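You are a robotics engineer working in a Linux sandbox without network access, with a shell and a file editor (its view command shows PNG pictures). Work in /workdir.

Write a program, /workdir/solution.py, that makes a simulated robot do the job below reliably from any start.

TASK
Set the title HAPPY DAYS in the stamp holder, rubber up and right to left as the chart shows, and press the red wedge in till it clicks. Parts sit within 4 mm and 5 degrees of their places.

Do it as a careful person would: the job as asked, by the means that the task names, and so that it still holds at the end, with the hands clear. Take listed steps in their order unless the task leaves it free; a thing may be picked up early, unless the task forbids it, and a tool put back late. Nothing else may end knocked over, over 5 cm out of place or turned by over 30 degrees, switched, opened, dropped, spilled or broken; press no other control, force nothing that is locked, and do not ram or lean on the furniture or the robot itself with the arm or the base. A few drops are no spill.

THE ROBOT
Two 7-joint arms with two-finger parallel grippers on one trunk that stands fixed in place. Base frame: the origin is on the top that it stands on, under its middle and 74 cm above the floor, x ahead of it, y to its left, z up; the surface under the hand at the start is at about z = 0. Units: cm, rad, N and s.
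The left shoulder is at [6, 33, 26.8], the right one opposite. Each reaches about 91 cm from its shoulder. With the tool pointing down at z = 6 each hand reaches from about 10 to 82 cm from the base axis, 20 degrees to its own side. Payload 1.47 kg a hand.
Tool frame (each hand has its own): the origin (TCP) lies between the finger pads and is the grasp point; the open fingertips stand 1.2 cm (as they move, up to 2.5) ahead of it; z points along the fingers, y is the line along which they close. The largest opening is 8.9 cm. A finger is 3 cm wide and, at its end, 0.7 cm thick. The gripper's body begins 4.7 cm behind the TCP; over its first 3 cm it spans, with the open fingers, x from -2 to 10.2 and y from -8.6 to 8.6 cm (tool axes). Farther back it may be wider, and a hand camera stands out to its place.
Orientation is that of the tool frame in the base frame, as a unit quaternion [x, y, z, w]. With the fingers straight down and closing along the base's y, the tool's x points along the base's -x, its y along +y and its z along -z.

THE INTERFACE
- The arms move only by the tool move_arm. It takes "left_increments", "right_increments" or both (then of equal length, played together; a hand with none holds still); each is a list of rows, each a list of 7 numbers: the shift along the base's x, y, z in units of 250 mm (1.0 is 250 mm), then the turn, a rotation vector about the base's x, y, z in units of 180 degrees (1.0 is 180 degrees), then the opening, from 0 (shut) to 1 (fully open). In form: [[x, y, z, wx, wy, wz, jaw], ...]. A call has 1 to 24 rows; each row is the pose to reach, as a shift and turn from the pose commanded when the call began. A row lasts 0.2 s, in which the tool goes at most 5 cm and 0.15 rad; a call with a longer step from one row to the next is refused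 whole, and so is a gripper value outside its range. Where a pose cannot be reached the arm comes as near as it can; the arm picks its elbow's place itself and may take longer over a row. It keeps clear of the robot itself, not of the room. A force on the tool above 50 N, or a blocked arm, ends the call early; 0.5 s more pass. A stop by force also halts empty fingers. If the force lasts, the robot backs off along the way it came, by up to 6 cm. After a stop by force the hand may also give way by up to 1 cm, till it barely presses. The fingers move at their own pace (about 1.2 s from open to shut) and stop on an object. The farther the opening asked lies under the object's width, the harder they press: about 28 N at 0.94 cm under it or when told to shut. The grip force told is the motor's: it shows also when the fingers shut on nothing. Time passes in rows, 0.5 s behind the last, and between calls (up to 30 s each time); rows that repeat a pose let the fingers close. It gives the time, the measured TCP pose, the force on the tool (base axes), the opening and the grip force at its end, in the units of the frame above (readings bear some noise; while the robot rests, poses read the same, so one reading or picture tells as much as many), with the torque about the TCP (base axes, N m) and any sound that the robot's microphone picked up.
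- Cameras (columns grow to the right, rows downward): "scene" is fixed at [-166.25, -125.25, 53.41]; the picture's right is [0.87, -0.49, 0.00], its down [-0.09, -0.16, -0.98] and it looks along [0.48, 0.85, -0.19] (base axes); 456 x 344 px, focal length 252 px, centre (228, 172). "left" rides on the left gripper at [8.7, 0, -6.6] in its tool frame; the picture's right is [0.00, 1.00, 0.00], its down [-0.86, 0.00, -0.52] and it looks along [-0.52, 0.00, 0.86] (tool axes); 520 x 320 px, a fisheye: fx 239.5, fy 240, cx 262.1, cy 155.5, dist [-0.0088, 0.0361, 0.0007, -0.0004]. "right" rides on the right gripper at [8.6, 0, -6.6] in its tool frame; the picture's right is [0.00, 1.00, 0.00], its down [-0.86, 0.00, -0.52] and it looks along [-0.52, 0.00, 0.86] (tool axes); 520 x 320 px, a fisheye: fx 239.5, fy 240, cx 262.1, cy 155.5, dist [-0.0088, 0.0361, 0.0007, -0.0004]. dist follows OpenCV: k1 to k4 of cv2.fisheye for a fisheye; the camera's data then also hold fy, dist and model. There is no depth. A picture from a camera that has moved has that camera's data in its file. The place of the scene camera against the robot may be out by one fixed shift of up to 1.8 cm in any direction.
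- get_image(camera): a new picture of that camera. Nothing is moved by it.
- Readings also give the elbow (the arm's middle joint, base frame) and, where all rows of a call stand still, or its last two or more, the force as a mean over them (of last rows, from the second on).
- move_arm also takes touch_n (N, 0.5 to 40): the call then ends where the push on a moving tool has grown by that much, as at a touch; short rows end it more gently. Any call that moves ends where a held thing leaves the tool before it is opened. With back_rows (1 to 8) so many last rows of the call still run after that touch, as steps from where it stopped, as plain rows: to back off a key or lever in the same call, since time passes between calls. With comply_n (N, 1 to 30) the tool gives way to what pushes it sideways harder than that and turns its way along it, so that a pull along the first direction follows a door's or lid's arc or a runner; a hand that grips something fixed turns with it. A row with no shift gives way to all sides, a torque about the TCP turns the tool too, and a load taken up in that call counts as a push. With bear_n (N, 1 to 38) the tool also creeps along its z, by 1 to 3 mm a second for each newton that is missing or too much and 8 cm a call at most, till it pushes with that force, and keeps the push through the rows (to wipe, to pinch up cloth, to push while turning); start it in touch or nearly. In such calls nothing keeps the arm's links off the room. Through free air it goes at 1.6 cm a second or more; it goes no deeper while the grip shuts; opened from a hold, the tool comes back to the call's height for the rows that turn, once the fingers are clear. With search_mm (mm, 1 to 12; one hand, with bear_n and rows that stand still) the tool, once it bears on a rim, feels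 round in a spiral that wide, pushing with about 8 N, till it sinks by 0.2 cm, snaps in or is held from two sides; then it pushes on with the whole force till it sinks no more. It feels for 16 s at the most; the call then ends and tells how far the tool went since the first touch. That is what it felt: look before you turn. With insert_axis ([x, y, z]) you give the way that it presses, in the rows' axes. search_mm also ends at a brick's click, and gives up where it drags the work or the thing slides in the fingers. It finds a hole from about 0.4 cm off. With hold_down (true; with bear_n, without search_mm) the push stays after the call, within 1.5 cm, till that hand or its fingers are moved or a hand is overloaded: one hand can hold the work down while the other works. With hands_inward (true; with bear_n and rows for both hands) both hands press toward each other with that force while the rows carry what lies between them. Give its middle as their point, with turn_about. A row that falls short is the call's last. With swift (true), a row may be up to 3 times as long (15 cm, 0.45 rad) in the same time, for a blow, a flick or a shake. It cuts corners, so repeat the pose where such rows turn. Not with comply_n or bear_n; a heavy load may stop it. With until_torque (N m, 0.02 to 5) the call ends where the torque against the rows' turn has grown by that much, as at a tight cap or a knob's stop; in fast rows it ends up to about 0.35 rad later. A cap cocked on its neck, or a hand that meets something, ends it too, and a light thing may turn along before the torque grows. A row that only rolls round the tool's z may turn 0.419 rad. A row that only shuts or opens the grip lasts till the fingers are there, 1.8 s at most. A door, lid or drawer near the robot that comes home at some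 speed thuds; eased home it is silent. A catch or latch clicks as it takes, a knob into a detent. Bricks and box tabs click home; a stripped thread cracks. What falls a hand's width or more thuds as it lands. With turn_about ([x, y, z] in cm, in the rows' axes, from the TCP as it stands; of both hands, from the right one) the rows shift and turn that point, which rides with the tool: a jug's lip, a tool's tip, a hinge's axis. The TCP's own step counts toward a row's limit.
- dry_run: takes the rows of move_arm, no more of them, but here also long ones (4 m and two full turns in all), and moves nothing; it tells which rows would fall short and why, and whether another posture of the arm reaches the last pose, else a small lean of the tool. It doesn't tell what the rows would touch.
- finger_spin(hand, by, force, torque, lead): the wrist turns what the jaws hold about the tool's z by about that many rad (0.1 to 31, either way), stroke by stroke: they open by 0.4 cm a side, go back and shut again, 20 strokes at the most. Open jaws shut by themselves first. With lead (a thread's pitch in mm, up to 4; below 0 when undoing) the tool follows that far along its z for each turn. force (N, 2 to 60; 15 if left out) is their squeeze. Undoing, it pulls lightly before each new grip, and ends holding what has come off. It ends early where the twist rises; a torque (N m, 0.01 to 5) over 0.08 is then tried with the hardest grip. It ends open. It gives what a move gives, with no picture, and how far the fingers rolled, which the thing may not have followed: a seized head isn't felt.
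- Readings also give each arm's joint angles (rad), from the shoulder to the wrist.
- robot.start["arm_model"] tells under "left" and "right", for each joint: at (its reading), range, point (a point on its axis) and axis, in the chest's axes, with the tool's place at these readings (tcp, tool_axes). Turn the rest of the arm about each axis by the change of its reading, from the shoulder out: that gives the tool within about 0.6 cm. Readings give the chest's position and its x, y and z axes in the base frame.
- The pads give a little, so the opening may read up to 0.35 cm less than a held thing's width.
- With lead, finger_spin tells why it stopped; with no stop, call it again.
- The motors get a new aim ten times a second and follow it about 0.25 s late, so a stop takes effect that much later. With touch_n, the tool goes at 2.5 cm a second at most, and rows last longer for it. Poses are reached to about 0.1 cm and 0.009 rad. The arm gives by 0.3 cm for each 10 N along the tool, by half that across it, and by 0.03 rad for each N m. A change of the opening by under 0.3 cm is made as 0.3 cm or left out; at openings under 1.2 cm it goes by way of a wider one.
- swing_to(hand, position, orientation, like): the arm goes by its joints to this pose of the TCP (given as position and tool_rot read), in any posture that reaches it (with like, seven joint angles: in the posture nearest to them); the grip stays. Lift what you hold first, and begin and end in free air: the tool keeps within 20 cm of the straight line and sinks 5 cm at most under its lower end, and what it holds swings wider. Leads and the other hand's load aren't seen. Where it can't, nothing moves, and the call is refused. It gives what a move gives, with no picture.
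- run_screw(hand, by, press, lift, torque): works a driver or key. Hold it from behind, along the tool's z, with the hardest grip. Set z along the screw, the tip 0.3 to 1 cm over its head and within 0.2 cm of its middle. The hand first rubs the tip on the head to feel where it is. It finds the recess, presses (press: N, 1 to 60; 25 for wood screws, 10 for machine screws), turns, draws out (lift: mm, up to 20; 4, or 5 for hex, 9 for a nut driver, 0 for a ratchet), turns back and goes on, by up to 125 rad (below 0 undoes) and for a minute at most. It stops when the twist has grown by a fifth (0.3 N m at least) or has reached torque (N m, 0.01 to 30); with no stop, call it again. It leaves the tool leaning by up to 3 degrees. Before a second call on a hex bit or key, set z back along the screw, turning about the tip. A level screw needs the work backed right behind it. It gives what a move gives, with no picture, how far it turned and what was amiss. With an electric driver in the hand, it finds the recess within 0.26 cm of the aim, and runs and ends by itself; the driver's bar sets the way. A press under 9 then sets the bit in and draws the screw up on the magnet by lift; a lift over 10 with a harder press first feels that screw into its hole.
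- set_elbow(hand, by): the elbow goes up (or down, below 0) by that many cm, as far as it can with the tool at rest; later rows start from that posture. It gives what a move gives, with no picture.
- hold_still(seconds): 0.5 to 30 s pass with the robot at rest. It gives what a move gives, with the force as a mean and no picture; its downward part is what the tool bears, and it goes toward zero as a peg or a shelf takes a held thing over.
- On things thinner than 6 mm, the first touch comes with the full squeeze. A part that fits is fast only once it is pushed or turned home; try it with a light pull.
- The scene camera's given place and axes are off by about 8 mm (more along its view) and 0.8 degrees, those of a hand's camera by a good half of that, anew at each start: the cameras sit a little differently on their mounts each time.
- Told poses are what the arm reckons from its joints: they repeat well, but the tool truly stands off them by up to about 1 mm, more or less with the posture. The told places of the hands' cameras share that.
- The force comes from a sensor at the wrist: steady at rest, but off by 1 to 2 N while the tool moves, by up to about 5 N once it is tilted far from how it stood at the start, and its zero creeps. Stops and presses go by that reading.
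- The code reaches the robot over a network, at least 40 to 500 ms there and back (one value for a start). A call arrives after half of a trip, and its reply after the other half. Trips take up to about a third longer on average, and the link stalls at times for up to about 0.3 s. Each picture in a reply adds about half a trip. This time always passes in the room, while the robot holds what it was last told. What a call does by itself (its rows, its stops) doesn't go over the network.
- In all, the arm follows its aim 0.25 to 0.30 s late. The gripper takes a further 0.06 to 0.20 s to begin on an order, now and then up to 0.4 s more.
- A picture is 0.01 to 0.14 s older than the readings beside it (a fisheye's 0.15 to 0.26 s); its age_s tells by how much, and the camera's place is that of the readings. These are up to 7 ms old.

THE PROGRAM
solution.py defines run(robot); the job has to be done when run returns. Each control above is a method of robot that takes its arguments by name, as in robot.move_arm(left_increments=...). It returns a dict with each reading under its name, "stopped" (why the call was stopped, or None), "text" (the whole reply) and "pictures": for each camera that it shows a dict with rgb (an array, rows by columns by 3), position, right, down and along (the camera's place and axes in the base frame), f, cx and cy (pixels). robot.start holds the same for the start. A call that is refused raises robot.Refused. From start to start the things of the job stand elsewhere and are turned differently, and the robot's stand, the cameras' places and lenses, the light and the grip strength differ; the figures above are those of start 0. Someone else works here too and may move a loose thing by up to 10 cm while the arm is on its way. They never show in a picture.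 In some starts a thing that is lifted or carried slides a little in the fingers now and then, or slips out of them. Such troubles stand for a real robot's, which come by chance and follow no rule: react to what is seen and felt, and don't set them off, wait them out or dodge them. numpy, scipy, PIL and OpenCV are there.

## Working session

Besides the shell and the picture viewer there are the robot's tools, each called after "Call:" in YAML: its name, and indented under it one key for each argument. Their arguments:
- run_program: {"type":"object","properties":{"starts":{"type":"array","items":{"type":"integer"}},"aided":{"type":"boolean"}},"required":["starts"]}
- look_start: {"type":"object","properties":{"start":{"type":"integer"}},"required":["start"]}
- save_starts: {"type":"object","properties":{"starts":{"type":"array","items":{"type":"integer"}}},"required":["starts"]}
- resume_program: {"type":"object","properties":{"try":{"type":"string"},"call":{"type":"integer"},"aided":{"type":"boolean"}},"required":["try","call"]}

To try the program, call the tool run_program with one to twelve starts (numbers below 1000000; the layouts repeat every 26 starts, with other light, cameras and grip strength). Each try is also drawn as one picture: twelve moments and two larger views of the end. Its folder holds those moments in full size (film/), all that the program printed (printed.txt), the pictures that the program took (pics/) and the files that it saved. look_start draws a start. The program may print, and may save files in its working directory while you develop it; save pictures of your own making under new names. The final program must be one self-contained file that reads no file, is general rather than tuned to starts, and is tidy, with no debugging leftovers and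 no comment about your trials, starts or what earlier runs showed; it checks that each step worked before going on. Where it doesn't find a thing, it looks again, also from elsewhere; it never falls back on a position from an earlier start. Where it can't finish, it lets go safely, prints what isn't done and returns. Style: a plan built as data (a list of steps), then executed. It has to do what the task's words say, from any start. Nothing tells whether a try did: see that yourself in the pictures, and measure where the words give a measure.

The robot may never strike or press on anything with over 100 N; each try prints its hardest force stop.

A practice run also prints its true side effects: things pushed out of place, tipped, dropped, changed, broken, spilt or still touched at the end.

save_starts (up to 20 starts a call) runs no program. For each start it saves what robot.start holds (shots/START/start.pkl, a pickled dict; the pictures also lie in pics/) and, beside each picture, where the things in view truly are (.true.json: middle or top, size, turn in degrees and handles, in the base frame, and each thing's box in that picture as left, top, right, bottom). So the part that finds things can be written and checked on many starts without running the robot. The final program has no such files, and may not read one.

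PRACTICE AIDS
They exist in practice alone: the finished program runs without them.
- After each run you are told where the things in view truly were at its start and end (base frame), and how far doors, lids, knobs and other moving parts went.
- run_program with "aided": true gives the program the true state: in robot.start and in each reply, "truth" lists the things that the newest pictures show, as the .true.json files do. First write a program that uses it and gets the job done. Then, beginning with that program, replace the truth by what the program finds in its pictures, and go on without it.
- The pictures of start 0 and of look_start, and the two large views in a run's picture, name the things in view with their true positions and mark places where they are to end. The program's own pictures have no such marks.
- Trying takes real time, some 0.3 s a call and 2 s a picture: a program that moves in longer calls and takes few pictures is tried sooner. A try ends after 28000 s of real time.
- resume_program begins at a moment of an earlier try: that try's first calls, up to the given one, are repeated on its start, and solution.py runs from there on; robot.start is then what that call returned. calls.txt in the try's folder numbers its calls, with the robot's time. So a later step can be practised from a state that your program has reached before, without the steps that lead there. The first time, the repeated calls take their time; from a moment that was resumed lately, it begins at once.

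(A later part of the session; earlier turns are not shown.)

```bash
cd /workdir && ls && wc -l src/*.py && cat src/a_geo.py src/b_kin.py src/c_shapes.py
```

```text
dev.py
ex1.py
g0.pkl
mkglyph.py
pics
runs
shots
show.py
solution.py
src
start0
t1.py
t2.py
t3.py
tab.py
v
  128 src/a_geo.py
    1 src/armmodel.py
   55 src/b_kin.py
   38 src/c_glyphs.py
   30 src/c_shapes.py
  269 src/d_view.py
   50 src/e_scene.py
   57 src/mech.py
   52 src/mech2.py
   44 src/xlib.py
   62 src/xlib2.py
  786 total
import itertools
from dataclasses import dataclass
from functools import cached_property, lru_cache

import cv2
import numpy as np
from scipy import ndimage
from scipy.optimize import least_squares
from scipy.spatial.transform import Rotation

HANDS = ("left", "right")
UP = np.array([0.0, 0.0, 1.0])


# ---------------------------------------------------------------- geometry

def turn(axis, degrees):
    return Rotation.from_euler(axis, degrees, degrees=True).as_matrix()


def rotvec(w):
    return cv2.Rodrigues(np.asarray(w, float))[0]


def angle_of(rot):
    return Rotation.from_matrix(rot).as_rotvec()


def pose(position=(0, 0, 0), rot=np.eye(3)):
    out = np.eye(4)
    out[:3, :3], out[:3, 3] = rot, position
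    return out


def inv(t):
    return pose(-t[:3, :3].T @ t[:3, 3], t[:3, :3].T)


def apply(t, points):
    return np.asarray(points, float) @ t[:3, :3].T + t[:3, 3]


def shifted(t, by):
    return pose(t[:3, 3] + by, t[:3, :3])


def heading(v):
    return float(np.degrees(np.arctan2(v[1], v[0])))


def unit(v):
    return v / np.maximum(np.linalg.norm(v, axis=-1, keepdims=True), 1e-12)


def tool_rot(yaw, pitch=0.0):
    """Fingers down, the camera looking toward yaw; pitch raises the camera's side."""
    return turn("z", yaw) @ np.diag([-1.0, 1.0, -1.0]) @ turn("y", pitch)


def corners(low, high):
    return np.array(list(itertools.product(*zip(low, high))), float)


def carry(poses, points):
    """Points (n, 3) under each of the poses (k, 4, 4): (k, n, 3)."""
    return points @ poses[:, :3, :3].transpose(0, 2, 1) + poses[:, None, :3, 3]


def nudged(t, twists):
    """A pose under each twist: a shift and a turn about its own origin, in base axes."""
    out = np.repeat(t[None], len(twists), 0)
    out[:, :3, :3] = Rotation.from_rotvec(twists[:, 3:]).as_matrix() @ t[:3, :3]
    out[:, :3, 3] += twists[:, :3]
    return out


def free_moves(cm, degrees):
    return np.diag([cm] * 3 + [np.radians(degrees)] * 3)


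def flat_moves(cm, degrees):
    return free_moves(cm, degrees)[[0, 1, 5]]


def lattice(*axes):
    return np.stack(np.meshgrid(*axes, indexing="ij"), -1).reshape(-1, len(axes))


def polish(score, start, moves, rounds=7):
    """Climb a score of poses from start along the given twists; gives the pose and its score."""
    n = len(moves)
    probes = lattice(*[(0.0, -1.0, 1.0)] * n)
    probes = probes[np.abs(probes).sum(1) <= 2]
    i, j = np.triu_indices(n)
    solver = np.linalg.pinv(np.c_[probes, probes[:, i] * probes[:, j], np.ones(len(probes))])
    here, size, best = start, 1.0, (start, -np.inf)
    for _ in range(rounds):
        poses = nudged(here, size * probes @ moves)
        values = score(poses)
        top = int(np.argmax(values))
        if values[top] > best[1]:
            best = poses[top], float(values[top])
        terms = solver @ values
        curve = np.zeros((n, n))
        curve[i, j] = terms[n:-1]
        curve += curve.T
        here = best[0]
        if np.linalg.eigvalsh(curve)[-1] < -1e-9 and values[top] >= best[1]:
            step = -np.linalg.solve(curve, terms[:n])
            length = np.abs(step).max()
            here = nudged(poses[0], (size * step * min(1.0, 2.0 / (length + 1e-9)) @ moves)[None])[0]
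            size *= 0.5 if length < 1 else 1.0
        elif top == 0 or values[top] < best[1]:
            size *= 0.5
        if size < 0.1:
            break
    return best


def solve(misses, start, step=0.01):
    """Least squares that shrugs off outliers."""
    def slopes(x):
        here = misses(x)
        return np.array([(misses(x + d) - here) / step for d in np.eye(len(x)) * step]).T

    rough = least_squares(misses, start, slopes, loss="soft_l1", max_nfev=15).x
    return least_squares(misses, rough, slopes, loss="cauchy", max_nfev=15).x


# -------------------------------------------------------------- kinematics

class Arm:
    """The joint chain of one arm, for choosing postures with the elbow up."""

    def __init__(self, model, chest):
        self.at = np.array(model["at"])
        self.range = np.array(model["range"])
        self.points = apply(chest, model["point"])
        self.axes = unit(np.array(model["axis"]) @ chest[:3, :3].T)
        self.tool = chest @ pose(model["tcp"], Rotation.from_matrix(np.array(model["tool_axes"]).T).as_matrix())
        self.shoulder = self.points[0]

    def forward(self, q):
        rot, shift = np.eye(3), np.zeros(3)
        points, axes = np.empty((7, 3)), np.empty((7, 3))
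        for i in range(7):
            points[i], axes[i] = rot @ self.points[i] + shift, rot @ self.axes[i]
            rot = rot @ rotvec(self.axes[i] * (q[i] - self.at[i]))
            shift = points[i] - rot @ self.points[i]
        return pose(shift, rot) @ self.tool, points, axes

    def solve(self, target, seed):
        """Joint angles for a tool pose, with the upper arm's twist kept as in seed."""
        q, free = np.array(seed, float), [0, 1, 3, 4, 5, 6]
        for _ in range(40):
            tool, points, axes = self.forward(q)
            miss = np.r_[(target[:3, 3] - tool[:3, 3]) / 30, cv2.Rodrigues(target[:3, :3] @ tool[:3, :3].T)[0][:, 0]]
            if np.abs(miss).max() < 5e-4:
                return q
            jac = np.vstack([np.cross(axes, tool[:3, 3] - points).T / 30, axes.T])[:, free]
            step = np.linalg.solve(jac.T @ jac + 1e-4 * np.eye(6), jac.T @ miss)
            q[free] += step * min(1.0, 0.4 / np.abs(step).max())
        return None

    def margin(self, q):
        return float(np.minimum(q - self.range[:, 0], self.range[:, 1] - q).min())

    def postures(self, target):
        """Postures that reach a pose, the most natural one first."""
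        seed = np.array([0.0, 0.0, 0.0, 1.9, 0.0, 1.24, 0.0])
        wrist = target[:3, 3] - 24 * target[:3, 2]
        swing = heading(wrist - self.shoulder) - heading(self.forward(seed)[0][:3, 3] - self.shoulder)
        seed[0] = np.radians(swing) * np.sign(self.axes[0, 2])
        tool, _, axes = self.forward(seed)
        seed[6] = np.radians(heading(target[:3, 1]) - heading(tool[:3, 1])) * np.sign(axes[6, 2])
        for twist in (0.0, 0.35, -0.35, 0.7, -0.7):
            seed[2] = twist
            q = self.solve(target, seed)
            if q is not None:
                q[[4, 6]] = (q[[4, 6]] + np.pi) % (2 * np.pi) - np.pi
                if self.margin(q) > 0.12:
                    yield q


# ------------------------------------------------------------ known shapes
# A part's own frame: x along the row toward its start, y toward the letter's head, z up.

STAMP = np.array([1.8, 2.4, 3.3])
WEDGE = np.array([1.2, 2.3, 3.1])
MAT_Z = 1.4
FACE_Z = 1.6
LABEL_Z, LABEL_SCALE = 0.72, 0.53

OPEN = 8.9
PAD_HALF = 1.5
CAMERA_AT = np.array([8.65, 0.0, -6.6])
CAMERA_ALONG = np.array([-0.517, 0.0, 0.856])


def tip_ahead(opening):
    """How far the fingertips stand ahead of the TCP: they ride on links 5.5 cm long."""
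    return float(np.sqrt(5.5 ** 2 - (opening / 2 - 0.9) ** 2) - 3.0)


def finger_boxes(opening):
    """Tip, blade, knuckle and link of both fingers as (low, high) corners in the tool frame."""
    pad, tip = opening / 2, tip_ahead(opening)
    side = [((-1.5, pad, tip - 1.8), (1.5, pad + 0.72, tip)),
            ((-1.6, pad, tip - 4.0), (1.6, pad + 1.4, tip - 1.8)),
            ((-1.7, pad, tip - 5.4), (1.7, pad + 2.4, tip - 4.0)),
            ((-1.9, 1.0, tip - 8.5), (1.9, pad + 3.8, tip - 5.4))]
    return side + [((a[0], -b[1], a[2]), (b[0], -a[1], b[2])) for a, b in side]
```

```bash
cd /workdir && cat src/d_view.py src/e_scene.py dev.py show.py && head -c 1500 src/c_glyphs.py
```

```text
# ---------------------------------------------------------------- pictures

class View:
    """One picture of a hand camera, with the place that it was taken from."""

    def __init__(self, picture, hand, tool, opening, mount=None):
        self.hand, self.tool, self.opening = hand, tool, opening
        self.rgb = np.asarray(picture["rgb"], np.float32)
        self.focal = np.array([picture["f"], picture.get("fy", picture["f"])], np.float32)
        self.centre = np.array([picture["cx"], picture["cy"]], np.float32)
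        self.dist = [float(k) for k in picture["dist"]] if picture.get("model") == "fisheye" else None
        axes = np.array([picture["right"], picture["down"], picture["along"]]).T
        self.told = pose(picture["position"], Rotation.from_matrix(axes).as_matrix())
        self.remount(mount)

    def remount(self, mount):
        """Use a correction of the camera's told place, and mask the gripper out."""
        self.camera = self.told if mount is None else self.told @ mount
        self.eye = self.camera[:3, 3]
        hidden = np.zeros(self.rgb.shape[:2], np.uint8)
        for low, high in finger_boxes(self.opening):
            outline = cv2.convexHull(self.project(apply(self.tool, corners(low, high))))
            cv2.fillConvexPoly(hidden, np.round(outline).astype(np.int32), 1)
        grow = 25 if mount is None else 5
        hidden = cv2.dilate(hidden, np.ones((grow, grow), np.uint8))
        hidden[-16:] = 1
        if self.dist:
            rows, cols = np.indices(hidden.shape)
            hidden[np.hypot(cols - self.centre[0], rows - self.centre[1]) > 1.06 * self.focal[0]] = 1
        self.clear = 1 - hidden.astype(np.float32)

    def project(self, points, camera=None):
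        camera = self.camera if camera is None else camera
        local = ((points - camera[:3, 3]) @ camera[:3, :3]).astype(np.float32)
        if self.dist is None:
            scale = 1 / np.maximum(local[..., 2], 1e-3)
        else:
            radius = np.sqrt(local[..., 0] ** 2 + local[..., 1] ** 2) + 1e-9
            angle = np.arctan2(radius, local[..., 2])
            a2, k = angle * angle, self.dist
            scale = angle * (1 + a2 * (k[0] + a2 * (k[1] + a2 * (k[2] + a2 * k[3])))) / radius
            scale = np.where(angle < 1.5, scale, 9 / radius)
        return local[..., :2] * scale[..., None] * self.focal + self.centre

    def sample(self, image, points):
        pixels = self.project(points)
        flat = pixels.reshape(-1, pixels.shape[-2], 2)
        return cv2.remap(image, flat, None, cv2.INTER_LINEAR).reshape(pixels.shape[:-1] + image.shape[2:])

    def sees(self, points):
        return self.sample(self.clear, points) > 0.99

    def zoom(self, point, direction):
        """Pixels for each cm along a direction at a point."""
        ends = self.project(np.array([point - 0.5 * direction, point + 0.5 * direction]))
        return float(np.linalg.norm(ends[1] - ends[0])) + 1e-6

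    @cached_property
    def red(self):
        return cv2.GaussianBlur(self.rgb[..., 0], (0, 0), 0.6)

    @cached_property
    def smooth(self):
        return cv2.GaussianBlur(self.rgb, (0, 0), 0.8)

    @cached_property
    def green(self):
        """1 where the mat shows, 0 elsewhere."""
        r, g, _ = cv2.split(self.smooth)
        return np.clip((g - r) / (g + r + 10) * 12, 0, 1)

    @cached_property
    def slopes(self):
        """Products of the colour gradients (xx, xy, yy), without the mat's grid lines."""
        opened = cv2.morphologyEx(self.smooth, cv2.MORPH_OPEN, np.ones((5, 5), np.uint8))
        mat = cv2.erode(self.green, np.ones((3, 3), np.uint8))[..., None]
        image = np.sqrt(self.smooth + mat * (opened - self.smooth) + 4)
        level = cv2.blur(image, (7, 7)).mean(2, keepdims=True) * (1 + 2 * mat)
        gx, gy = (cv2.Scharr(image, -1, *order) / (16 * level) for order in ((1, 0), (0, 1)))
        return np.dstack([(gx * gx).sum(2), (gx * gy).sum(2), (gy * gy).sum(2)])


class Plan:
    """A level grid over the bench onto which pictures are laid; rows go along x, columns along y."""

    def __init__(self, low, high, step):
        self.low, self.step = np.array(low[:2], float), step
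        self.xy = np.stack(np.meshgrid(np.arange(low[0], high[0], step), np.arange(low[1], high[1], step),
                                       indexing="ij"), -1)

    def at(self, z):
        return np.dstack([self.xy, np.broadcast_to(z, self.xy.shape[:2])])

    def disc(self, cm):
        size = 2 * int(round(cm / self.step / 2)) + 1
        return cv2.getStructuringElement(cv2.MORPH_ELLIPSE, (size, size))

    def peaks(self, values, least, apart):
        found = np.argwhere((values >= cv2.dilate(values, self.disc(2 * apart))) & (values > least))
        return [tuple(p) for p in found[np.argsort(-values[tuple(found.T)])]]


class Edges:
    """Sample points on straight edges of a shape, each with the normals of its two faces."""

    def __init__(self, lines, spacing):
        rows = [(a + (b - a) * (k + 0.5) / n, unit(b - a), first, second)
                for a, b, first, second in np.array(lines, float)
                for n in [max(3, int(np.linalg.norm(b - a) / spacing))] for k in range(n)]
        self.points, self.tangents, self.first, self.second = np.array(rows).transpose(1, 0, 2)

    def score(self, views, poses):
        """The mean strength (0 to 1) of the picture's edges along these, for each pose."""
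        points, ahead = carry(poses, self.points), carry(poses, self.points + 0.2 * self.tangents)
        total, count = np.zeros(len(poses)), np.full(len(poses), 1e-6)
        for view in views:
            eye = np.einsum("kji,kj->ki", poses[:, :3, :3], view.eye - poses[:, :3, 3])[:, None] - self.points
            facing = ((eye * self.first).sum(2) > 0) | ((eye * self.second).sum(2) > 0)
            pixels = view.project(points)
            run = view.project(ahead) - pixels
            length = np.linalg.norm(run, axis=2) + 1e-6
            dx, dy = run[..., 0] / length, run[..., 1] / length
            xx, xy, yy = cv2.split(cv2.remap(view.slopes, pixels, None, cv2.INTER_LINEAR))
            across = np.sqrt(np.maximum(xx * dy * dy - 2 * xy * dx * dy + yy * dx * dx, 0))
            along = np.sqrt(np.maximum(xx + yy - across ** 2, 0))
            strength = np.maximum(across - along, 0)
            weight = facing * length * (cv2.remap(view.clear, pixels, None, cv2.INTER_LINEAR) > 0.99)
            total += (weight * strength / (strength + 0.15)).sum(1)
            count += weight.sum(1)
        return total / count


def box_lines(low, high, top_only=False):
    """The edges of a box as (start, end, normal, normal)."""
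    lines, ends, axes = [], np.array([low, high], float), np.eye(3)
    for along, (a, b) in enumerate(((1, 2), (0, 2), (0, 1))):
        for side_a, side_b in itertools.product((0, 1), repeat=2):
            if not top_only or (b == 2 and side_b):
                line = ends.copy()
                line[:, a], line[:, b] = ends[side_a, a], ends[side_b, b]
                lines.append((*line, axes[a] * (2 * side_a - 1), axes[b] * (2 * side_b - 1)))
    return lines


STAMP_EDGES = Edges(box_lines(-STAMP / 2, (0.9, 1.2, 1.52)), 0.45)


# ----------------------------------------------------------------- letters

LETTERS = list(OUTLINES)
INK_PX = 40


@lru_cache(maxsize=None)
def ink(letter):
    """The inked part of a rubber face on a canvas 4 cm square; rows go along x, columns along y."""
    canvas = np.zeros((16 * INK_PX, 16 * INK_PX), np.uint8)
    loops = [np.array(loop.split(), float).reshape(-1, 2)[:, ::-1] / 100 for loop in OUTLINES[letter].split("/")]
    cv2.fillPoly(canvas, [np.round((loop + 2) * 4 * INK_PX - 0.5).astype(np.int32) for loop in loops], 1)
    return cv2.resize(canvas.astype(np.float32), None, fx=0.25, fy=0.25, interpolation=cv2.INTER_AREA)


def ink_at(letter, xy, blur):
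    soft = ndimage.gaussian_filter(ink(letter), np.multiply(blur, INK_PX))
    return ndimage.map_coordinates(soft, np.moveaxis((xy + 2) * INK_PX - 0.5, -1, 0), order=1)


class Print:
    """A lettered patch on a stamp, compared with pictures by correlation."""

    def __init__(self, frame, half, stretch):
        self.frame, self.stretch = frame, np.array(stretch)
        self.xy = lattice(*[np.arange(-h, h + 0.01, 0.1) for h in half])
        self.points = apply(frame, np.c_[self.xy, np.zeros(len(self.xy))])
        self.shading = np.linalg.qr(np.c_[np.ones(len(self.xy)), self.xy])[0]

    def plain(self, values):
        return unit(values - values @ self.shading @ self.shading.T)

    @lru_cache(maxsize=None)
    def template(self, letter, blur):
        return self.plain(-ink_at(letter, self.xy / self.stretch, np.abs(blur / self.stretch)))

    def sight(self, view, t, slant=0.3, masked=True):
        """How a view shows the patch of a stamp at t: (view, weight, blur), or None."""
        patch = t @ self.frame
        if unit(view.eye - patch[:3, 3]) @ patch[:3, 2] < slant:
            return None
        if masked and view.sees(apply(t, self.points)).mean() < 0.95:
            return None
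        zoom = np.array([view.zoom(patch[:3, 3], patch[:3, k]) for k in (0, 1)])
        if zoom.min() < 3.0:
            return None
        return view, float(zoom.prod()), tuple(np.round(np.hypot(1.0 / zoom, 0.03) * 50) / 50)

    def sights(self, views, t, most=4, **how):
        found = filter(None, (self.sight(view, t, **how) for view in views))
        return sorted(found, key=lambda sight: -sight[1])[:most]

    def score(self, sights, letter, poses):
        points = carry(poses, self.points)
        total = sum(weight * self.plain(view.sample(view.red, points)) @ self.template(letter, blur)
                    for view, weight, blur in sights)
        return total / sum(sight[1] for sight in sights) if sights else np.zeros(len(poses))


RUBBER = Print(pose((0, 0, FACE_Z)), (0.75, 1.05), (1.0, 1.0))
LABEL = Print(pose((0, -1.2, LABEL_Z), turn("x", 90)), (0.6, 0.6), (-LABEL_SCALE, LABEL_SCALE))
BANK_STEP, BANK_HALF, BANK_YAWS = 0.125, 11, np.arange(0, 360, 10)


@lru_cache(maxsize=None)
def letter_bank():
    """Every letter at every turn as filters for a plan, with the face's outline at each turn."""
    span = np.arange(-BANK_HALF, BANK_HALF + 1) * BANK_STEP
    local = np.array([lattice(span, span) @ turn("z", yaw)[:2, :2] for yaw in BANK_YAWS])
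    inside = (np.abs(local) < (0.78, 1.08)).all(2).astype(np.float32)
    filters = np.array([-ink_at(letter, local, (0.11, 0.11)) * inside for letter in LETTERS])
    filters -= inside * filters.sum(2, keepdims=True) / inside.sum(1, keepdims=True)
    return unit(filters).astype(np.float32), inside


def rubbery(sight, letter, t):
    """Whether a face has the colours of dark ink on pink rubber, unlike wood, shadow or red print."""
    view, _, blur = sight
    colours, shade = view.sample(view.smooth, apply(t, RUBBER.points)) + 1, RUBBER.template(letter, blur)
    pad = np.log(colours[shade >= np.percentile(shade, 70)].mean(0))
    dark = np.log(colours[shade <= np.percentile(shade, 15)].mean(0))
    drop = pad - dark
    return bool(pad @ (1, -2, 1) > -0.02 and dark @ (1, -2, 1) > 0.1 and drop[0] > max(0.2, 0.72 * drop[1]))


def spot_letters(view, height):
    """Rubber faces that look up in one view, taken to lie at a height: (letter, pose, score)."""
    reach = min(1.25 * (view.eye[2] - height), 34.0)
    plan = Plan(view.eye - reach, view.eye + reach, BANK_STEP)
    pixels = view.project(plan.at(height))
    r, g, _ = cv2.split(cv2.remap(view.smooth, pixels, None, cv2.INTER_LINEAR))
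    red = cv2.remap(view.red, pixels, None, cv2.INTER_LINEAR)
    usable = cv2.erode(cv2.remap(view.clear, pixels, None, cv2.INTER_LINEAR), plan.disc(1.5)) > 0.99
    strokes = 1 - (r + 4) / (cv2.morphologyEx(r, cv2.MORPH_CLOSE, plan.disc(1.2)) + 4)
    strokes = cv2.GaussianBlur(strokes * (r > 0.85 * g), (0, 0), 0.45 / BANK_STEP)
    usable &= cv2.GaussianBlur(r - 1.04 * g, (0, 0), 0.4 / BANK_STEP) > 0
    filters, inside = letter_bank()
    slack, side, found = 4, 2 * BANK_HALF + 1, []
    padded = np.pad(red, BANK_HALF + slack, mode="edge")
    for i, j in plan.peaks(strokes * usable, 0.07, 0.9)[:70]:
        window = padded[i:i + side + 2 * slack, j:j + side + 2 * slack]
        cuts = np.lib.stride_tricks.sliding_window_view(window - window.mean(), (side, side)).reshape(-1, side * side).T
        spread = inside @ cuts ** 2 - (inside @ cuts) ** 2 / inside.sum(1, keepdims=True)
        match = filters @ cuts / np.sqrt(np.maximum(spread, 1.0))
        letter, yaw, cut = np.unravel_index(np.argmax(match), match.shape)
        if match[letter, yaw, cut] > 0.72:
            xy = plan.xy[i, j] + (np.array(divmod(cut, 2 * slack + 1)) - slack) * BANK_STEP
            t = pose((*xy, height - FACE_Z), turn("z", BANK_YAWS[yaw]))
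            sights = RUBBER.sights([view], t)
            if sights:
                t, value = polish(lambda p: RUBBER.score(sights, LETTERS[letter], p), t, flat_moves(0.06, 4), 3)
                if value > 0.78 and rubbery(sights[0], LETTERS[letter], t):
                    found.append((LETTERS[letter], t, value))
    return found


def slid_to(view, t, z):
    """The stamp's pose with its middle at height z and its face on the same line of sight."""
    face = t[:3, 3] + FACE_Z * UP
    return shifted(t, (face - view.eye) * (z - t[2, 3]) / (face[2] - view.eye[2]))


# ------------------------------------------------------ finding the stamps

LEVELS = (0.0, MAT_Z)


def letter_tracks(views, apart):
    """Sightings (view, letter, pose, score) of upright stamps, grouped by stamp."""
    def gap(a, b):
        return min(np.linalg.norm(slid_to(a[0], a[2], z)[:3, 3] - slid_to(b[0], b[2], z)[:3, 3])
                   for z in np.add(LEVELS, STAMP[2] / 2))

    tracks = []
    seen = [(view, *hit) for view in views for hit in spot_letters(view, MAT_Z + STAMP[2] - 0.4)]
    for hit in sorted(seen, key=lambda hit: -hit[3]):
        same = [track for track in tracks if track[0][1] == hit[1] and gap(track[0], hit) < apart]
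        if not same:
            tracks.append([hit])
        elif all(hit[0] is not other[0] for other in same[0]):
            same[0].append(hit)
    return tracks


def fit_mounts(views):
    """How each camera truly sits on its hand, from stamps seen from many sides; None if too few show."""
    tracks = [track for track in letter_tracks(views, 1.7) if len(track) >= 3]
    levels = np.add(LEVELS, STAMP[2] / 2 + FACE_Z)
    places = np.array([track[0][2][:3, 3] + FACE_Z * UP for track in tracks])
    seen = []
    for view in views:
        hits = [(k, hit[2][:3, 3] + FACE_Z * UP) for k, track in enumerate(tracks) for hit in track if hit[0] is view]
        if hits:
            seen.append((view, [k for k, _ in hits], view.project(np.array([p for _, p in hits]))))
    if any(sum(len(ks) >= 2 for view, ks, _ in seen if view.hand == hand) < 4 for hand in HANDS):
        return None

    def mounts(x):
        return {hand: pose(m[:3], rotvec(np.radians(m[3:]))) for hand, m in zip(HANDS, x[:12].reshape(2, 6))}

    def misses(x, heights, firm):
        mount, at = mounts(x), x[12:].reshape(-1, 3)
        off = [(view.project(at[ks], view.told @ mount[view.hand]) - pixels).ravel() / 0.5 for view, ks, pixels in seen]
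        return np.concatenate(off + [x[:12] / 0.7, (at[:, 2] - heights) / firm])

    x = solve(lambda x: misses(x, levels[1], 1.0), np.r_[np.zeros(12), places.ravel()])
    heights = levels[np.abs(x[14::3, None] - levels).argmin(1)]
    x = solve(lambda x: misses(x, heights, 0.04), x)
    LAST['x']=x; LAST['res']=misses(x, heights, 0.04); LAST['tracks']=tracks  #DEV
    return mounts(x)

import pickle,glob,time,json,sys,os
LAST={}
for f in ['a_geo','b_kin','c_shapes','c_glyphs','d_view','e_scene','f_plan']:
    if os.path.exists(f'/workdir/src/{f}.py'): exec(compile(open(f'/workdir/src/{f}.py').read(),f'src/{f}.py','exec'))
from show import sheet
np.set_printoptions(precision=2,suppress=True,linewidth=200)
def load(run,tags=None):
    S=pickle.load(open(glob.glob(f'runs/{run}*')[0]+'/shots.pkl','rb')); V=[]
    for p in S:
        if tags and not p['tag'].startswith(tags): continue
        v=View(p,p['hand'],p['tcp'] if isinstance(p['tcp'],np.ndarray) else pose(*p['tcp']),p['width']); v.tag=p['tag']; v.truth=p.get('truth') or []; v.p=p; V.append(v)
    return V
def short(n): return {'star stamp':'*','red wedge':'wedge'}.get(n) or (n.split()[1].upper() if n.startswith('letter') else n)
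def rect(v,T,w,h,s):
    u,y=np.meshgrid((np.arange(int(w*s))+.5)/s-w/2,h/2-(np.arange(int(h*s))+.5)/s)
    uv=v.project(apply(T,np.stack([u,y,0*u],-1)))
    return cv2.remap(v.rgb,uv,None,cv2.INTER_CUBIC)
def u8(a): return np.clip(a,0,255).astype(np.uint8)[...,::-1].copy()
def truth(V):
    T={}
    for v in V:
        for t in v.truth: T[(t['name'],tuple(t['centre']))]=t
    return list(T.values())
def calib(run):
    V=load(run); M=fit_mounts([v for v in V if v.tag=='ov'])
    for v in V: v.remount(M[v.hand])
    return V,M
import cv2,pickle,sys,numpy as np
def sheet(ims,cols,out):
    h=max(i.shape[0] for i in ims); w=max(i.shape[1] for i in ims)
    rows=(len(ims)+cols-1)//cols
    S=np.zeros((rows*h,cols*w,3),np.uint8)
    for k,i in enumerate(ims):
        if i.ndim==2: i=np.dstack([i]*3)
        S[k//cols*h:k//cols*h+i.shape[0],k%cols*w:k%cols*w+i.shape[1]]=i
    cv2.imwrite(out,S)
if __name__=='__main__':
    S=pickle.load(open(sys.argv[1]+'/shots.pkl','rb'))
    idx=[int(i) for i in sys.argv[2].split(',')]; z=float(sys.argv[3]) if len(sys.argv)>3 else 2
    ims=[]
    for i in idx:
        im=cv2.resize(S[i]['rgb'][::-1,::-1,::-1],None,fx=z,fy=z,interpolation=cv2.INTER_CUBIC)
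        cv2.putText(im,f"{i} {S[i].get('tag','')}",(5,20),0,.6,(0,255,255),2); ims.append(im)
    sheet(ims,int(sys.argv[4]) if len(sys.argv)>4 else 2,sys.argv[5] if len(sys.argv)>5 else 'v/a.png')

# The inked outlines of the rubber faces as x y pairs in 0.1 mm; "/" begins a hole.
OUTLINES = {
    "H": "-70 84 -74 76 -75 58 -62 54 -58 49 -60 -9 -57 -42 -60 -46 -69 -47 -73 -51 -72 -73 -24 -75 -18 -72 -17 "
         "-53 -20 -49 -29 -48 -32 -40 -30 -13 -28 -9 23 -11 28 -15 28 -41 16 -50 14 -56 17 -76 22 -78 55 -77 68 "
         "-74 72 -53 56 -43 55 16 57 48 62 53 72 56 73 80 67 84 17 81 14 78 15 60 28 52 31 47 29 21 21 17 -23 17 "
         "-31 22 -33 37 -31 48 -16 60 -16 82 -34 86",
    "A": "34 78 27 80 -8 78 -15 72 -19 55 -28 41 -41 0 -58 -36 -61 -48 -76 -57 -76 -78 -59 -82 -24 -79 -21 -75 -19 "
         "-56 -29 -51 -26 -40 -21 -36 -4 -35 2 -38 20 -38 26 -44 24 -52 14 -58 13 -75 16 -80 36 -79 47 -81 71 -78 "
         "70 -60 51 -41 46 -20 39 -8 31 19 21 40 21 51 31 52 36 60 / -3 15 8 -2 8 -10 4 -13 -5 -12 -11 -6",
    "P": "-38 75 -58 55 -63 38 -61 12 -49 -5 -33 -19 -6 -24 17 -24 21 -27 22 -43 20 -47 -3 -49 -3 -73 1 -76 69 -76 "
         "71 -71 69 -54 63 -49 53 -48 55 18 53 33 54 47 61 53 73 58 70 78 66 81 -1 83 -28 80 / -15 51 -1 54 15 54 "
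         "18 51 22 32 21 12 17 4 -12 6 -25 19 -28 25 -26 39",
    "Y": "-73 79 -76 75 -76 55 -61 48 -19 -19 -24 -48 -27 -51 -39 -52 -46 -55 -43 -75 -26 -80 31 -77 34 -72 34 -57 "
         "31 -53 13 -50 11 -19 21 0 36 20 51 46 67 57 68 76 64 81 7 80 6 74 16 44 3 25 -10 16 -28 47 -25 52 -16 57 "
         "-16 76 -23 79 -50 83",
    "*": "7 65 -4 58 -7 42 -19 24 -41 19 -57 19 -62 15 -60 10 -36 -12 -32 -20 -41 -60 -38 -66 0 -46 9 
```

```bash
cd /workdir && cat solution.py | tail -80 && cat src/xlib2.py src/mech.py && ls runs
```

```text
                    yield q

import pickle
class X:
    def __init__(s, robot):
        s.r = robot; s.last = robot.start; s.jaw = {h: min(1,robot.start[h+'_width']/8.88) for h in HANDS}; s.shots = []
        st=robot.start
        am=st.get('arm_model') or ARM_MODEL
        s.arm={h:Arm(am[h],pose(st['chest position'],np.array(st['chest axes']).T)) for h in HANDS}
        s.T={}; s.note(st)
    def note(s,r):
        for t in r.get('truth') or []:
            for k in [k for k in s.T if k[0]==t['name'] and np.hypot(k[1]-t['centre'][0],k[2]-t['centre'][1])<1]: del s.T[k]
            s.T[(t['name'],*t['centre'][:2])]=t
    def pose(s, h):
        return pose(s.last[h+'_position'], Rotation.from_quat(s.last[h+'_tool_rot']).as_matrix())
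    def go(s, h, T, jaw=None, step=4.5, rep=0, **kw):
        if jaw is not None: s.jaw[h] = jaw
        T0=s.pose(h); d=T[:3,3]-T0[:3,3]; w=angle_of(T[:3,:3]@T0[:3,:3].T)
        n = int(max(1, np.ceil(np.linalg.norm(d)/step), np.ceil(np.linalg.norm(w)/.14)))
        rows=[[float(v) for v in (*(d*k/n/25), *(w*k/n/np.pi), s.jaw[h])] for k in list(range(1, n+1))+[n]*rep]
        s.last = s.r.move_arm(**{h+'_increments': rows}, **kw)
        return s.last
    def swing(s,h,T):
        g=1 if h=='left' else -1
        if (s.pose(h)[0,3]<0)!=(T[0,3]<0): s.swing1(h,pose(s.arm[h].shoulder*[1,1,0]+turn('z',g*70)@[32,0,26],tool_rot(-g*20)))
        return s.swing1(h,T)
    def swing1(s,h,T):
        for q in s.arm[h].postures(T):
            try:
                t0=s.last['time_s']
                s.last=s.r.swing_to(hand=h,position=T[:3,3].tolist(),orientation=Rotation.from_matrix(T[:3,:3]).as_quat().tolist(),like=q.tolist())
                e=inv(T)@s.pose(h)
                print('swing',h,T[:3,3].round(1),'dq',np.abs(q-s.last[h+'_joint angles']).max().round(2),'err',e[:3,3].round(2),np.degrees(angle_of(e[:3,:3])).round(1),'t',round(s.last['time_s']-t0,1),s.last['stopped'],q.round(1))
                return True
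            except s.r.Refused as e: print('refused',h,T[:3,3].round(1),q.round(1),e)
        print('no posture',h,T[:3,3].round(1)); return False
    def grip(s, h, jaw):
        s.jaw[h] = jaw
        s.last = s.r.move_arm(**{h+'_increments': [[0,0,0,0,0,0,jaw]]})
        return s.last
    def shot(s, h, tag=''):
        r = s.r.get_image(camera=h); s.note(r)
        p = dict(r['pictures'][h]); p['tag'] = tag; p['hand'] = h; p['tcp'] = s.pose(h); p['truth'] = r.get('truth'); p['width']=s.last[h+'_width']; p['q']=s.last[h+'_joint angles']
        s.shots.append(p)
        return p
    def save(s): pickle.dump(s.shots, open('shots.pkl', 'wb'))
    def vpose(s,target,dist,yaw,pitch):
        R = tool_rot(yaw, pitch)
        cam = np.array(target) - dist * (R @ np.array([-.517, 0, .856]))
        return pose(cam - R @ np.array([8.65, 0, -6.6]),R)
    def view(s, h, target, dist, yaw, pitch, tag=''):
        if s.swing(h,s.vpose(target,dist,yaw,pitch)): return s.shot(h, tag)
    def park(s,h):
        g=1 if h=='left' else -1
        s.swing(h,pose(s.arm[h].shoulder*[1,1,0]+turn('z',g*165)@[42,0,25],tool_rot(g*75)))
_log=open('log.txt','w')
def print(*a):
    _log.write(' '.join(str(x) for x in a)+'\n'); _log.flush()
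def brief(r,h): return (r[h+'_position'],r[h+'_contact_force'],r[h+'_width'],r[h+'_grasp_force'],r['stopped'],{k:v for k,v in r.items() if not k.startswith(('left','right','chest','text','time','truth','pictures','stopped'))})
def dry(x,h,Ts):
    T0=x.pose(h)
    rows=[[float(v) for v in (*((T[:3,3]-T0[:3,3])/25), *(angle_of(T[:3,:3]@T0[:3,:3].T)/np.pi), x.jaw[h])] for T in Ts]
    return x.r.dry_run(**{h+'_increments':rows})
def run(robot):
    x = X(robot)
    x.park('right')
    for h,g in (('left',1),('right',-1)):
        for a,y,d,yaw,pitch in ((31,33,31,-50,20),(29,14,29,-90,5),(26,24,31,180,10),(29,38,29,85,5),(31,24,31,15,20),(28,4,30,0,25)):
            x.view(h,[a,g*y,2],d,g*yaw,pitch,'ov')
        for t in list(x.T.values()):
            c=np.array(t['centre'])
            if t['name']=='red wedge' and h=='left':
                for yaw in (0,90,45):
                    y=t['yaw']+yaw
                    y=y if np.cos(np.radians(y+70))>0 else y+180
                    x.view(h,c,19,y,-8,'wedge')
                x.go(h,shifted(x.pose(h),[0,0,10]))
        if h=='left': x.park(h)
    x.save()
import pickle
class X:
    def __init__(s, robot):
        s.r = robot; s.last = robot.start; s.jaw = {h: min(1,robot.start[h+'_width']/8.88) for h in HANDS}; s.shots = []
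        st=robot.start
        am=st.get('arm_model') or ARM_MODEL
        s.arm={h:Arm(am[h],pose(st['chest position'],np.array(st['chest axes']).T)) for h in HANDS}
        s.T={}; s.note(st)
    def note(s,r):
        for t in r.get('truth') or []:
            for k in [k for k in s.T if k[0]==t['name'] and np.hypot(k[1]-t['centre'][0],k[2]-t['centre'][1])<1]: del s.T[k]
            s.T[(t['name'],*t['centre'][:2])]=t
    def pose(s, h):
        return pose(s.last[h+'_position'], Rotation.from_quat(s.last[h+'_tool_rot']).as_matrix())
    def go(s, h, T, jaw=None, step=4.5, rep=0, **kw):
        if jaw is not None: s.jaw[h] = jaw
        T0=s.pose(h); d=T[:3,3]-T0[:3,3]; w=angle_of(T[:3,:3]@T0[:3,:3].T)
        n = int(max(1, np.ceil(np.linalg.norm(d)/step), np.ceil(np.linalg.norm(w)/.14)))
        rows=[[float(v) for v in (*(d*k/n/25), *(w*k/n/np.pi), s.jaw[h])] for k in list(range(1, n+1))+[n]*rep]
        s.last = s.r.move_arm(**{h+'_increments': rows}, **kw)
        return s.last
    def swing(s,h,T):
        g=1 if h=='left' else -1
        if (s.pose(h)[0,3]<0)!=(T[0,3]<0): s.swing1(h,pose(s.arm[h].shoulder*[1,1,0]+turn('z',g*70)@[32,0,26],tool_rot(-g*20)))
        return s.swing1(h,T)
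    def swing1(s,h,T):
        for q in s.arm[h].postures(T):
            try:
                t0=s.last['time_s']
                s.last=s.r.swing_to(hand=h,position=T[:3,3].tolist(),orientation=Rotation.from_matrix(T[:3,:3]).as_quat().tolist(),like=q.tolist())
                e=inv(T)@s.pose(h)
                print('swing',h,T[:3,3].round(1),'dq',np.abs(q-s.last[h+'_joint angles']).max().round(2),'err',e[:3,3].round(2),np.degrees(angle_of(e[:3,:3])).round(1),'t',round(s.last['time_s']-t0,1),s.last['stopped'],q.round(1))
                return True
            except s.r.Refused as e: print('refused',h,T[:3,3].round(1),q.round(1),e)
        print('no posture',h,T[:3,3].round(1)); return False
    def grip(s, h, jaw):
        s.jaw[h] = jaw
        s.last = s.r.move_arm(**{h+'_increments': [[0,0,0,0,0,0,jaw]]})
        return s.last
    def shot(s, h, tag=''):
        r = s.r.get_image(camera=h); s.note(r)
        p = dict(r['pictures'][h]); p['tag'] = tag; p['hand'] = h; p['tcp'] = s.pose(h); p['truth'] = r.get('truth'); p['width']=s.last[h+'_width']; p['q']=s.last[h+'_joint angles']
        s.shots.append(p)
        return p
    def save(s): pickle.dump(s.shots, open('shots.pkl', 'wb'))
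    def vpose(s,target,dist,yaw,pitch):
        R = tool_rot(yaw, pitch)
        cam = np.array(target) - dist * (R @ np.array([-.517, 0, .856]))
        return pose(cam - R @ np.array([8.65, 0, -6.6]),R)
    def view(s, h, target, dist, yaw, pitch, tag=''):
        if s.swing(h,s.vpose(target,dist,yaw,pitch)): return s.shot(h, tag)
    def park(s,h):
        g=1 if h=='left' else -1
        s.swing(h,pose(s.arm[h].shoulder*[1,1,0]+turn('z',g*165)@[42,0,25],tool_rot(g*75)))
_log=open('log.txt','w')
def print(*a):
    _log.write(' '.join(str(x) for x in a)+'\n'); _log.flush()
def brief(r,h): return (r[h+'_position'],r[h+'_contact_force'],r[h+'_width'],r[h+'_grasp_force'],r['stopped'],{k:v for k,v in r.items() if not k.startswith(('left','right','chest','text','time','truth','pictures','stopped'))})
def dry(x,h,Ts):
    T0=x.pose(h)
    rows=[[float(v) for v in (*((T[:3,3]-T0[:3,3])/25), *(angle_of(T[:3,:3]@T0[:3,:3].T)/np.pi), x.jaw[h])] for T in Ts]
    return x.r.dry_run(**{h+'_increments':rows})
def run(robot):
    x = X(robot)
    try: body(x,robot)
    finally: x.save()
def body(x,robot):
    x.park('right')
    for h,g in (('left',1),('right',-1)):
        x.view(h,[30,g*24,2],30,-g*35,25,'ov')
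        x.view(h,[28,g*4,2],30,0,25,'ov')
        x.view(h,[28,g*8,2],27,-g*90,5,'ov')
        x.view(h,[24,g*18,2],28,180,10,'ov')
        x.view(h,[28,g*20,2],27,g*80,5,'ov')
        if h=='left': x.park(h)
    cur='right'
    names=['letter %s stamp'%c if c!='*' else 'star stamp' for c in 'happy*days']+['red wedge']
    end=-12-10.95+1.2
    for k,n in enumerate(names):
        key=[q for q,t in x.T.items() if t['name']==n and t['centre'][2]<3.6][0]; t=x.T.pop(key)
        c=np.array(t['centre']); top=t['foot_top_z'][1]; W=t['size'][0]
        h=min(HANDS,key=lambda h:abs(np.hypot(*(c-x.arm[h].shoulder)[:2])-49))
        if h!=cur: x.go(cur,shifted(x.pose(cur),[0,0,8])); x.park(cur); cur=h; x.swing(h,pose([28,0,22],tool_rot(180)))
        off=1.5-W/2+0.2
        side=180 if k%2 else 0
        def G(p,yaw,z): return pose([*(np.array(p[:2])-off*turn('z',yaw)[:2,0]),z],tool_rot(yaw+side))
        if c[0]>38 and G(c,t['yaw'],0)[0,0]>0: side=180-side
        x.grip(h,(3.6)/8.9)
        if not x.swing(h,G(c,t['yaw'],14)):
            side=180-side
            if not x.swing(h,G(c,t['yaw'],14)): return
        x.go(h,G(c,t['yaw'],top+5)); p=x.shot(h,'hover '+n)
        t=min([t for t in p['truth'] if t['name']==n],key=lambda t:np.linalg.norm(c-t['centre'])); c=np.array(t['centre']); top=t['foot_top_z'][1]
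        x.go(h,G(c,t['yaw'],top+5))
        print(n,'down',brief(x.go(h,G(c,t['yaw'],top+2.5-1.3),touch_n=5),h))
        print('grip',brief(x.grip(h,0),h)); x.shot(h,'grip '+n)
        for q in [q for q in x.T if q[0]==n and np.hypot(q[1]-c[0],q[2]-c[1])<1]: del x.T[q]
        x.go(h,G(c,t['yaw'],13))
        gap=.4 if k<10 else 0.05
        p=[30.5,end+W/2+gap]
        x.swing(h,G(p,-90,13))
        x.go(h,G(p,-90,4.5+3.3+1.5+(2 if k==10 else 0))); x.shot(h,'over '+n)
        print('insert',brief(x.go(h,G(p,-90,6.5),step=.25,touch_n=5),h))
        if k<10:
            x.go(h,shifted(x.pose(h),[0,0,.1]))
            print('slide',brief(x.go(h,shifted(x.pose(h),[0,-1.0,0]),step=.08,touch_n=3),h))
            end=x.pose(h)[1,3]-off+W/2
        x.shot(h,'in '+n)
        print('open',brief(x.grip(h,3.8/8.9),h))
        x.go(h,shifted(x.pose(h),[0,0,6])); x.shot(h,'after '+n)
    x.grip(h,0)
    P=lambda z: pose([30.5,end+1.0,z],tool_rot(0))
    x.swing(h,P(14)); x.go(h,P(12)); x.shot(h,'press')
    print('touch',brief(x.go(h,P(7.5),step=.2,touch_n=3),h))
    for f in (8,14,20,26,32):
        x.go(h,shifted(x.pose(h),[0,0,.2])); 
        print('press',f,brief(x.go(h,P(x.pose(h)[2,3]-1.5),step=.07,touch_n=f),h)); print([t for t in x.shot(h,'pr')['truth'] if t['name']=='red wedge'])
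    x.go(h,P(14)); x.grip(h,1)
    x.view(h,[30.5,-3,4],18,0,0,'end'); x.view(h,[30.5,-3,4],21,0,-25,'end'); x.view(h,[30.5,-12,4],22,0,15,'end')
002_start1
004_start0
005_start17
005_start21
006_start0
007_start1
008_start1
009_start44
010_start70
011_start70
012_start70
013_start10
013_start13
013_start15
013_start16
013_start2
013_start22
013_start25
013_start4
013_start5
013_start6
013_start7
013_start9
```

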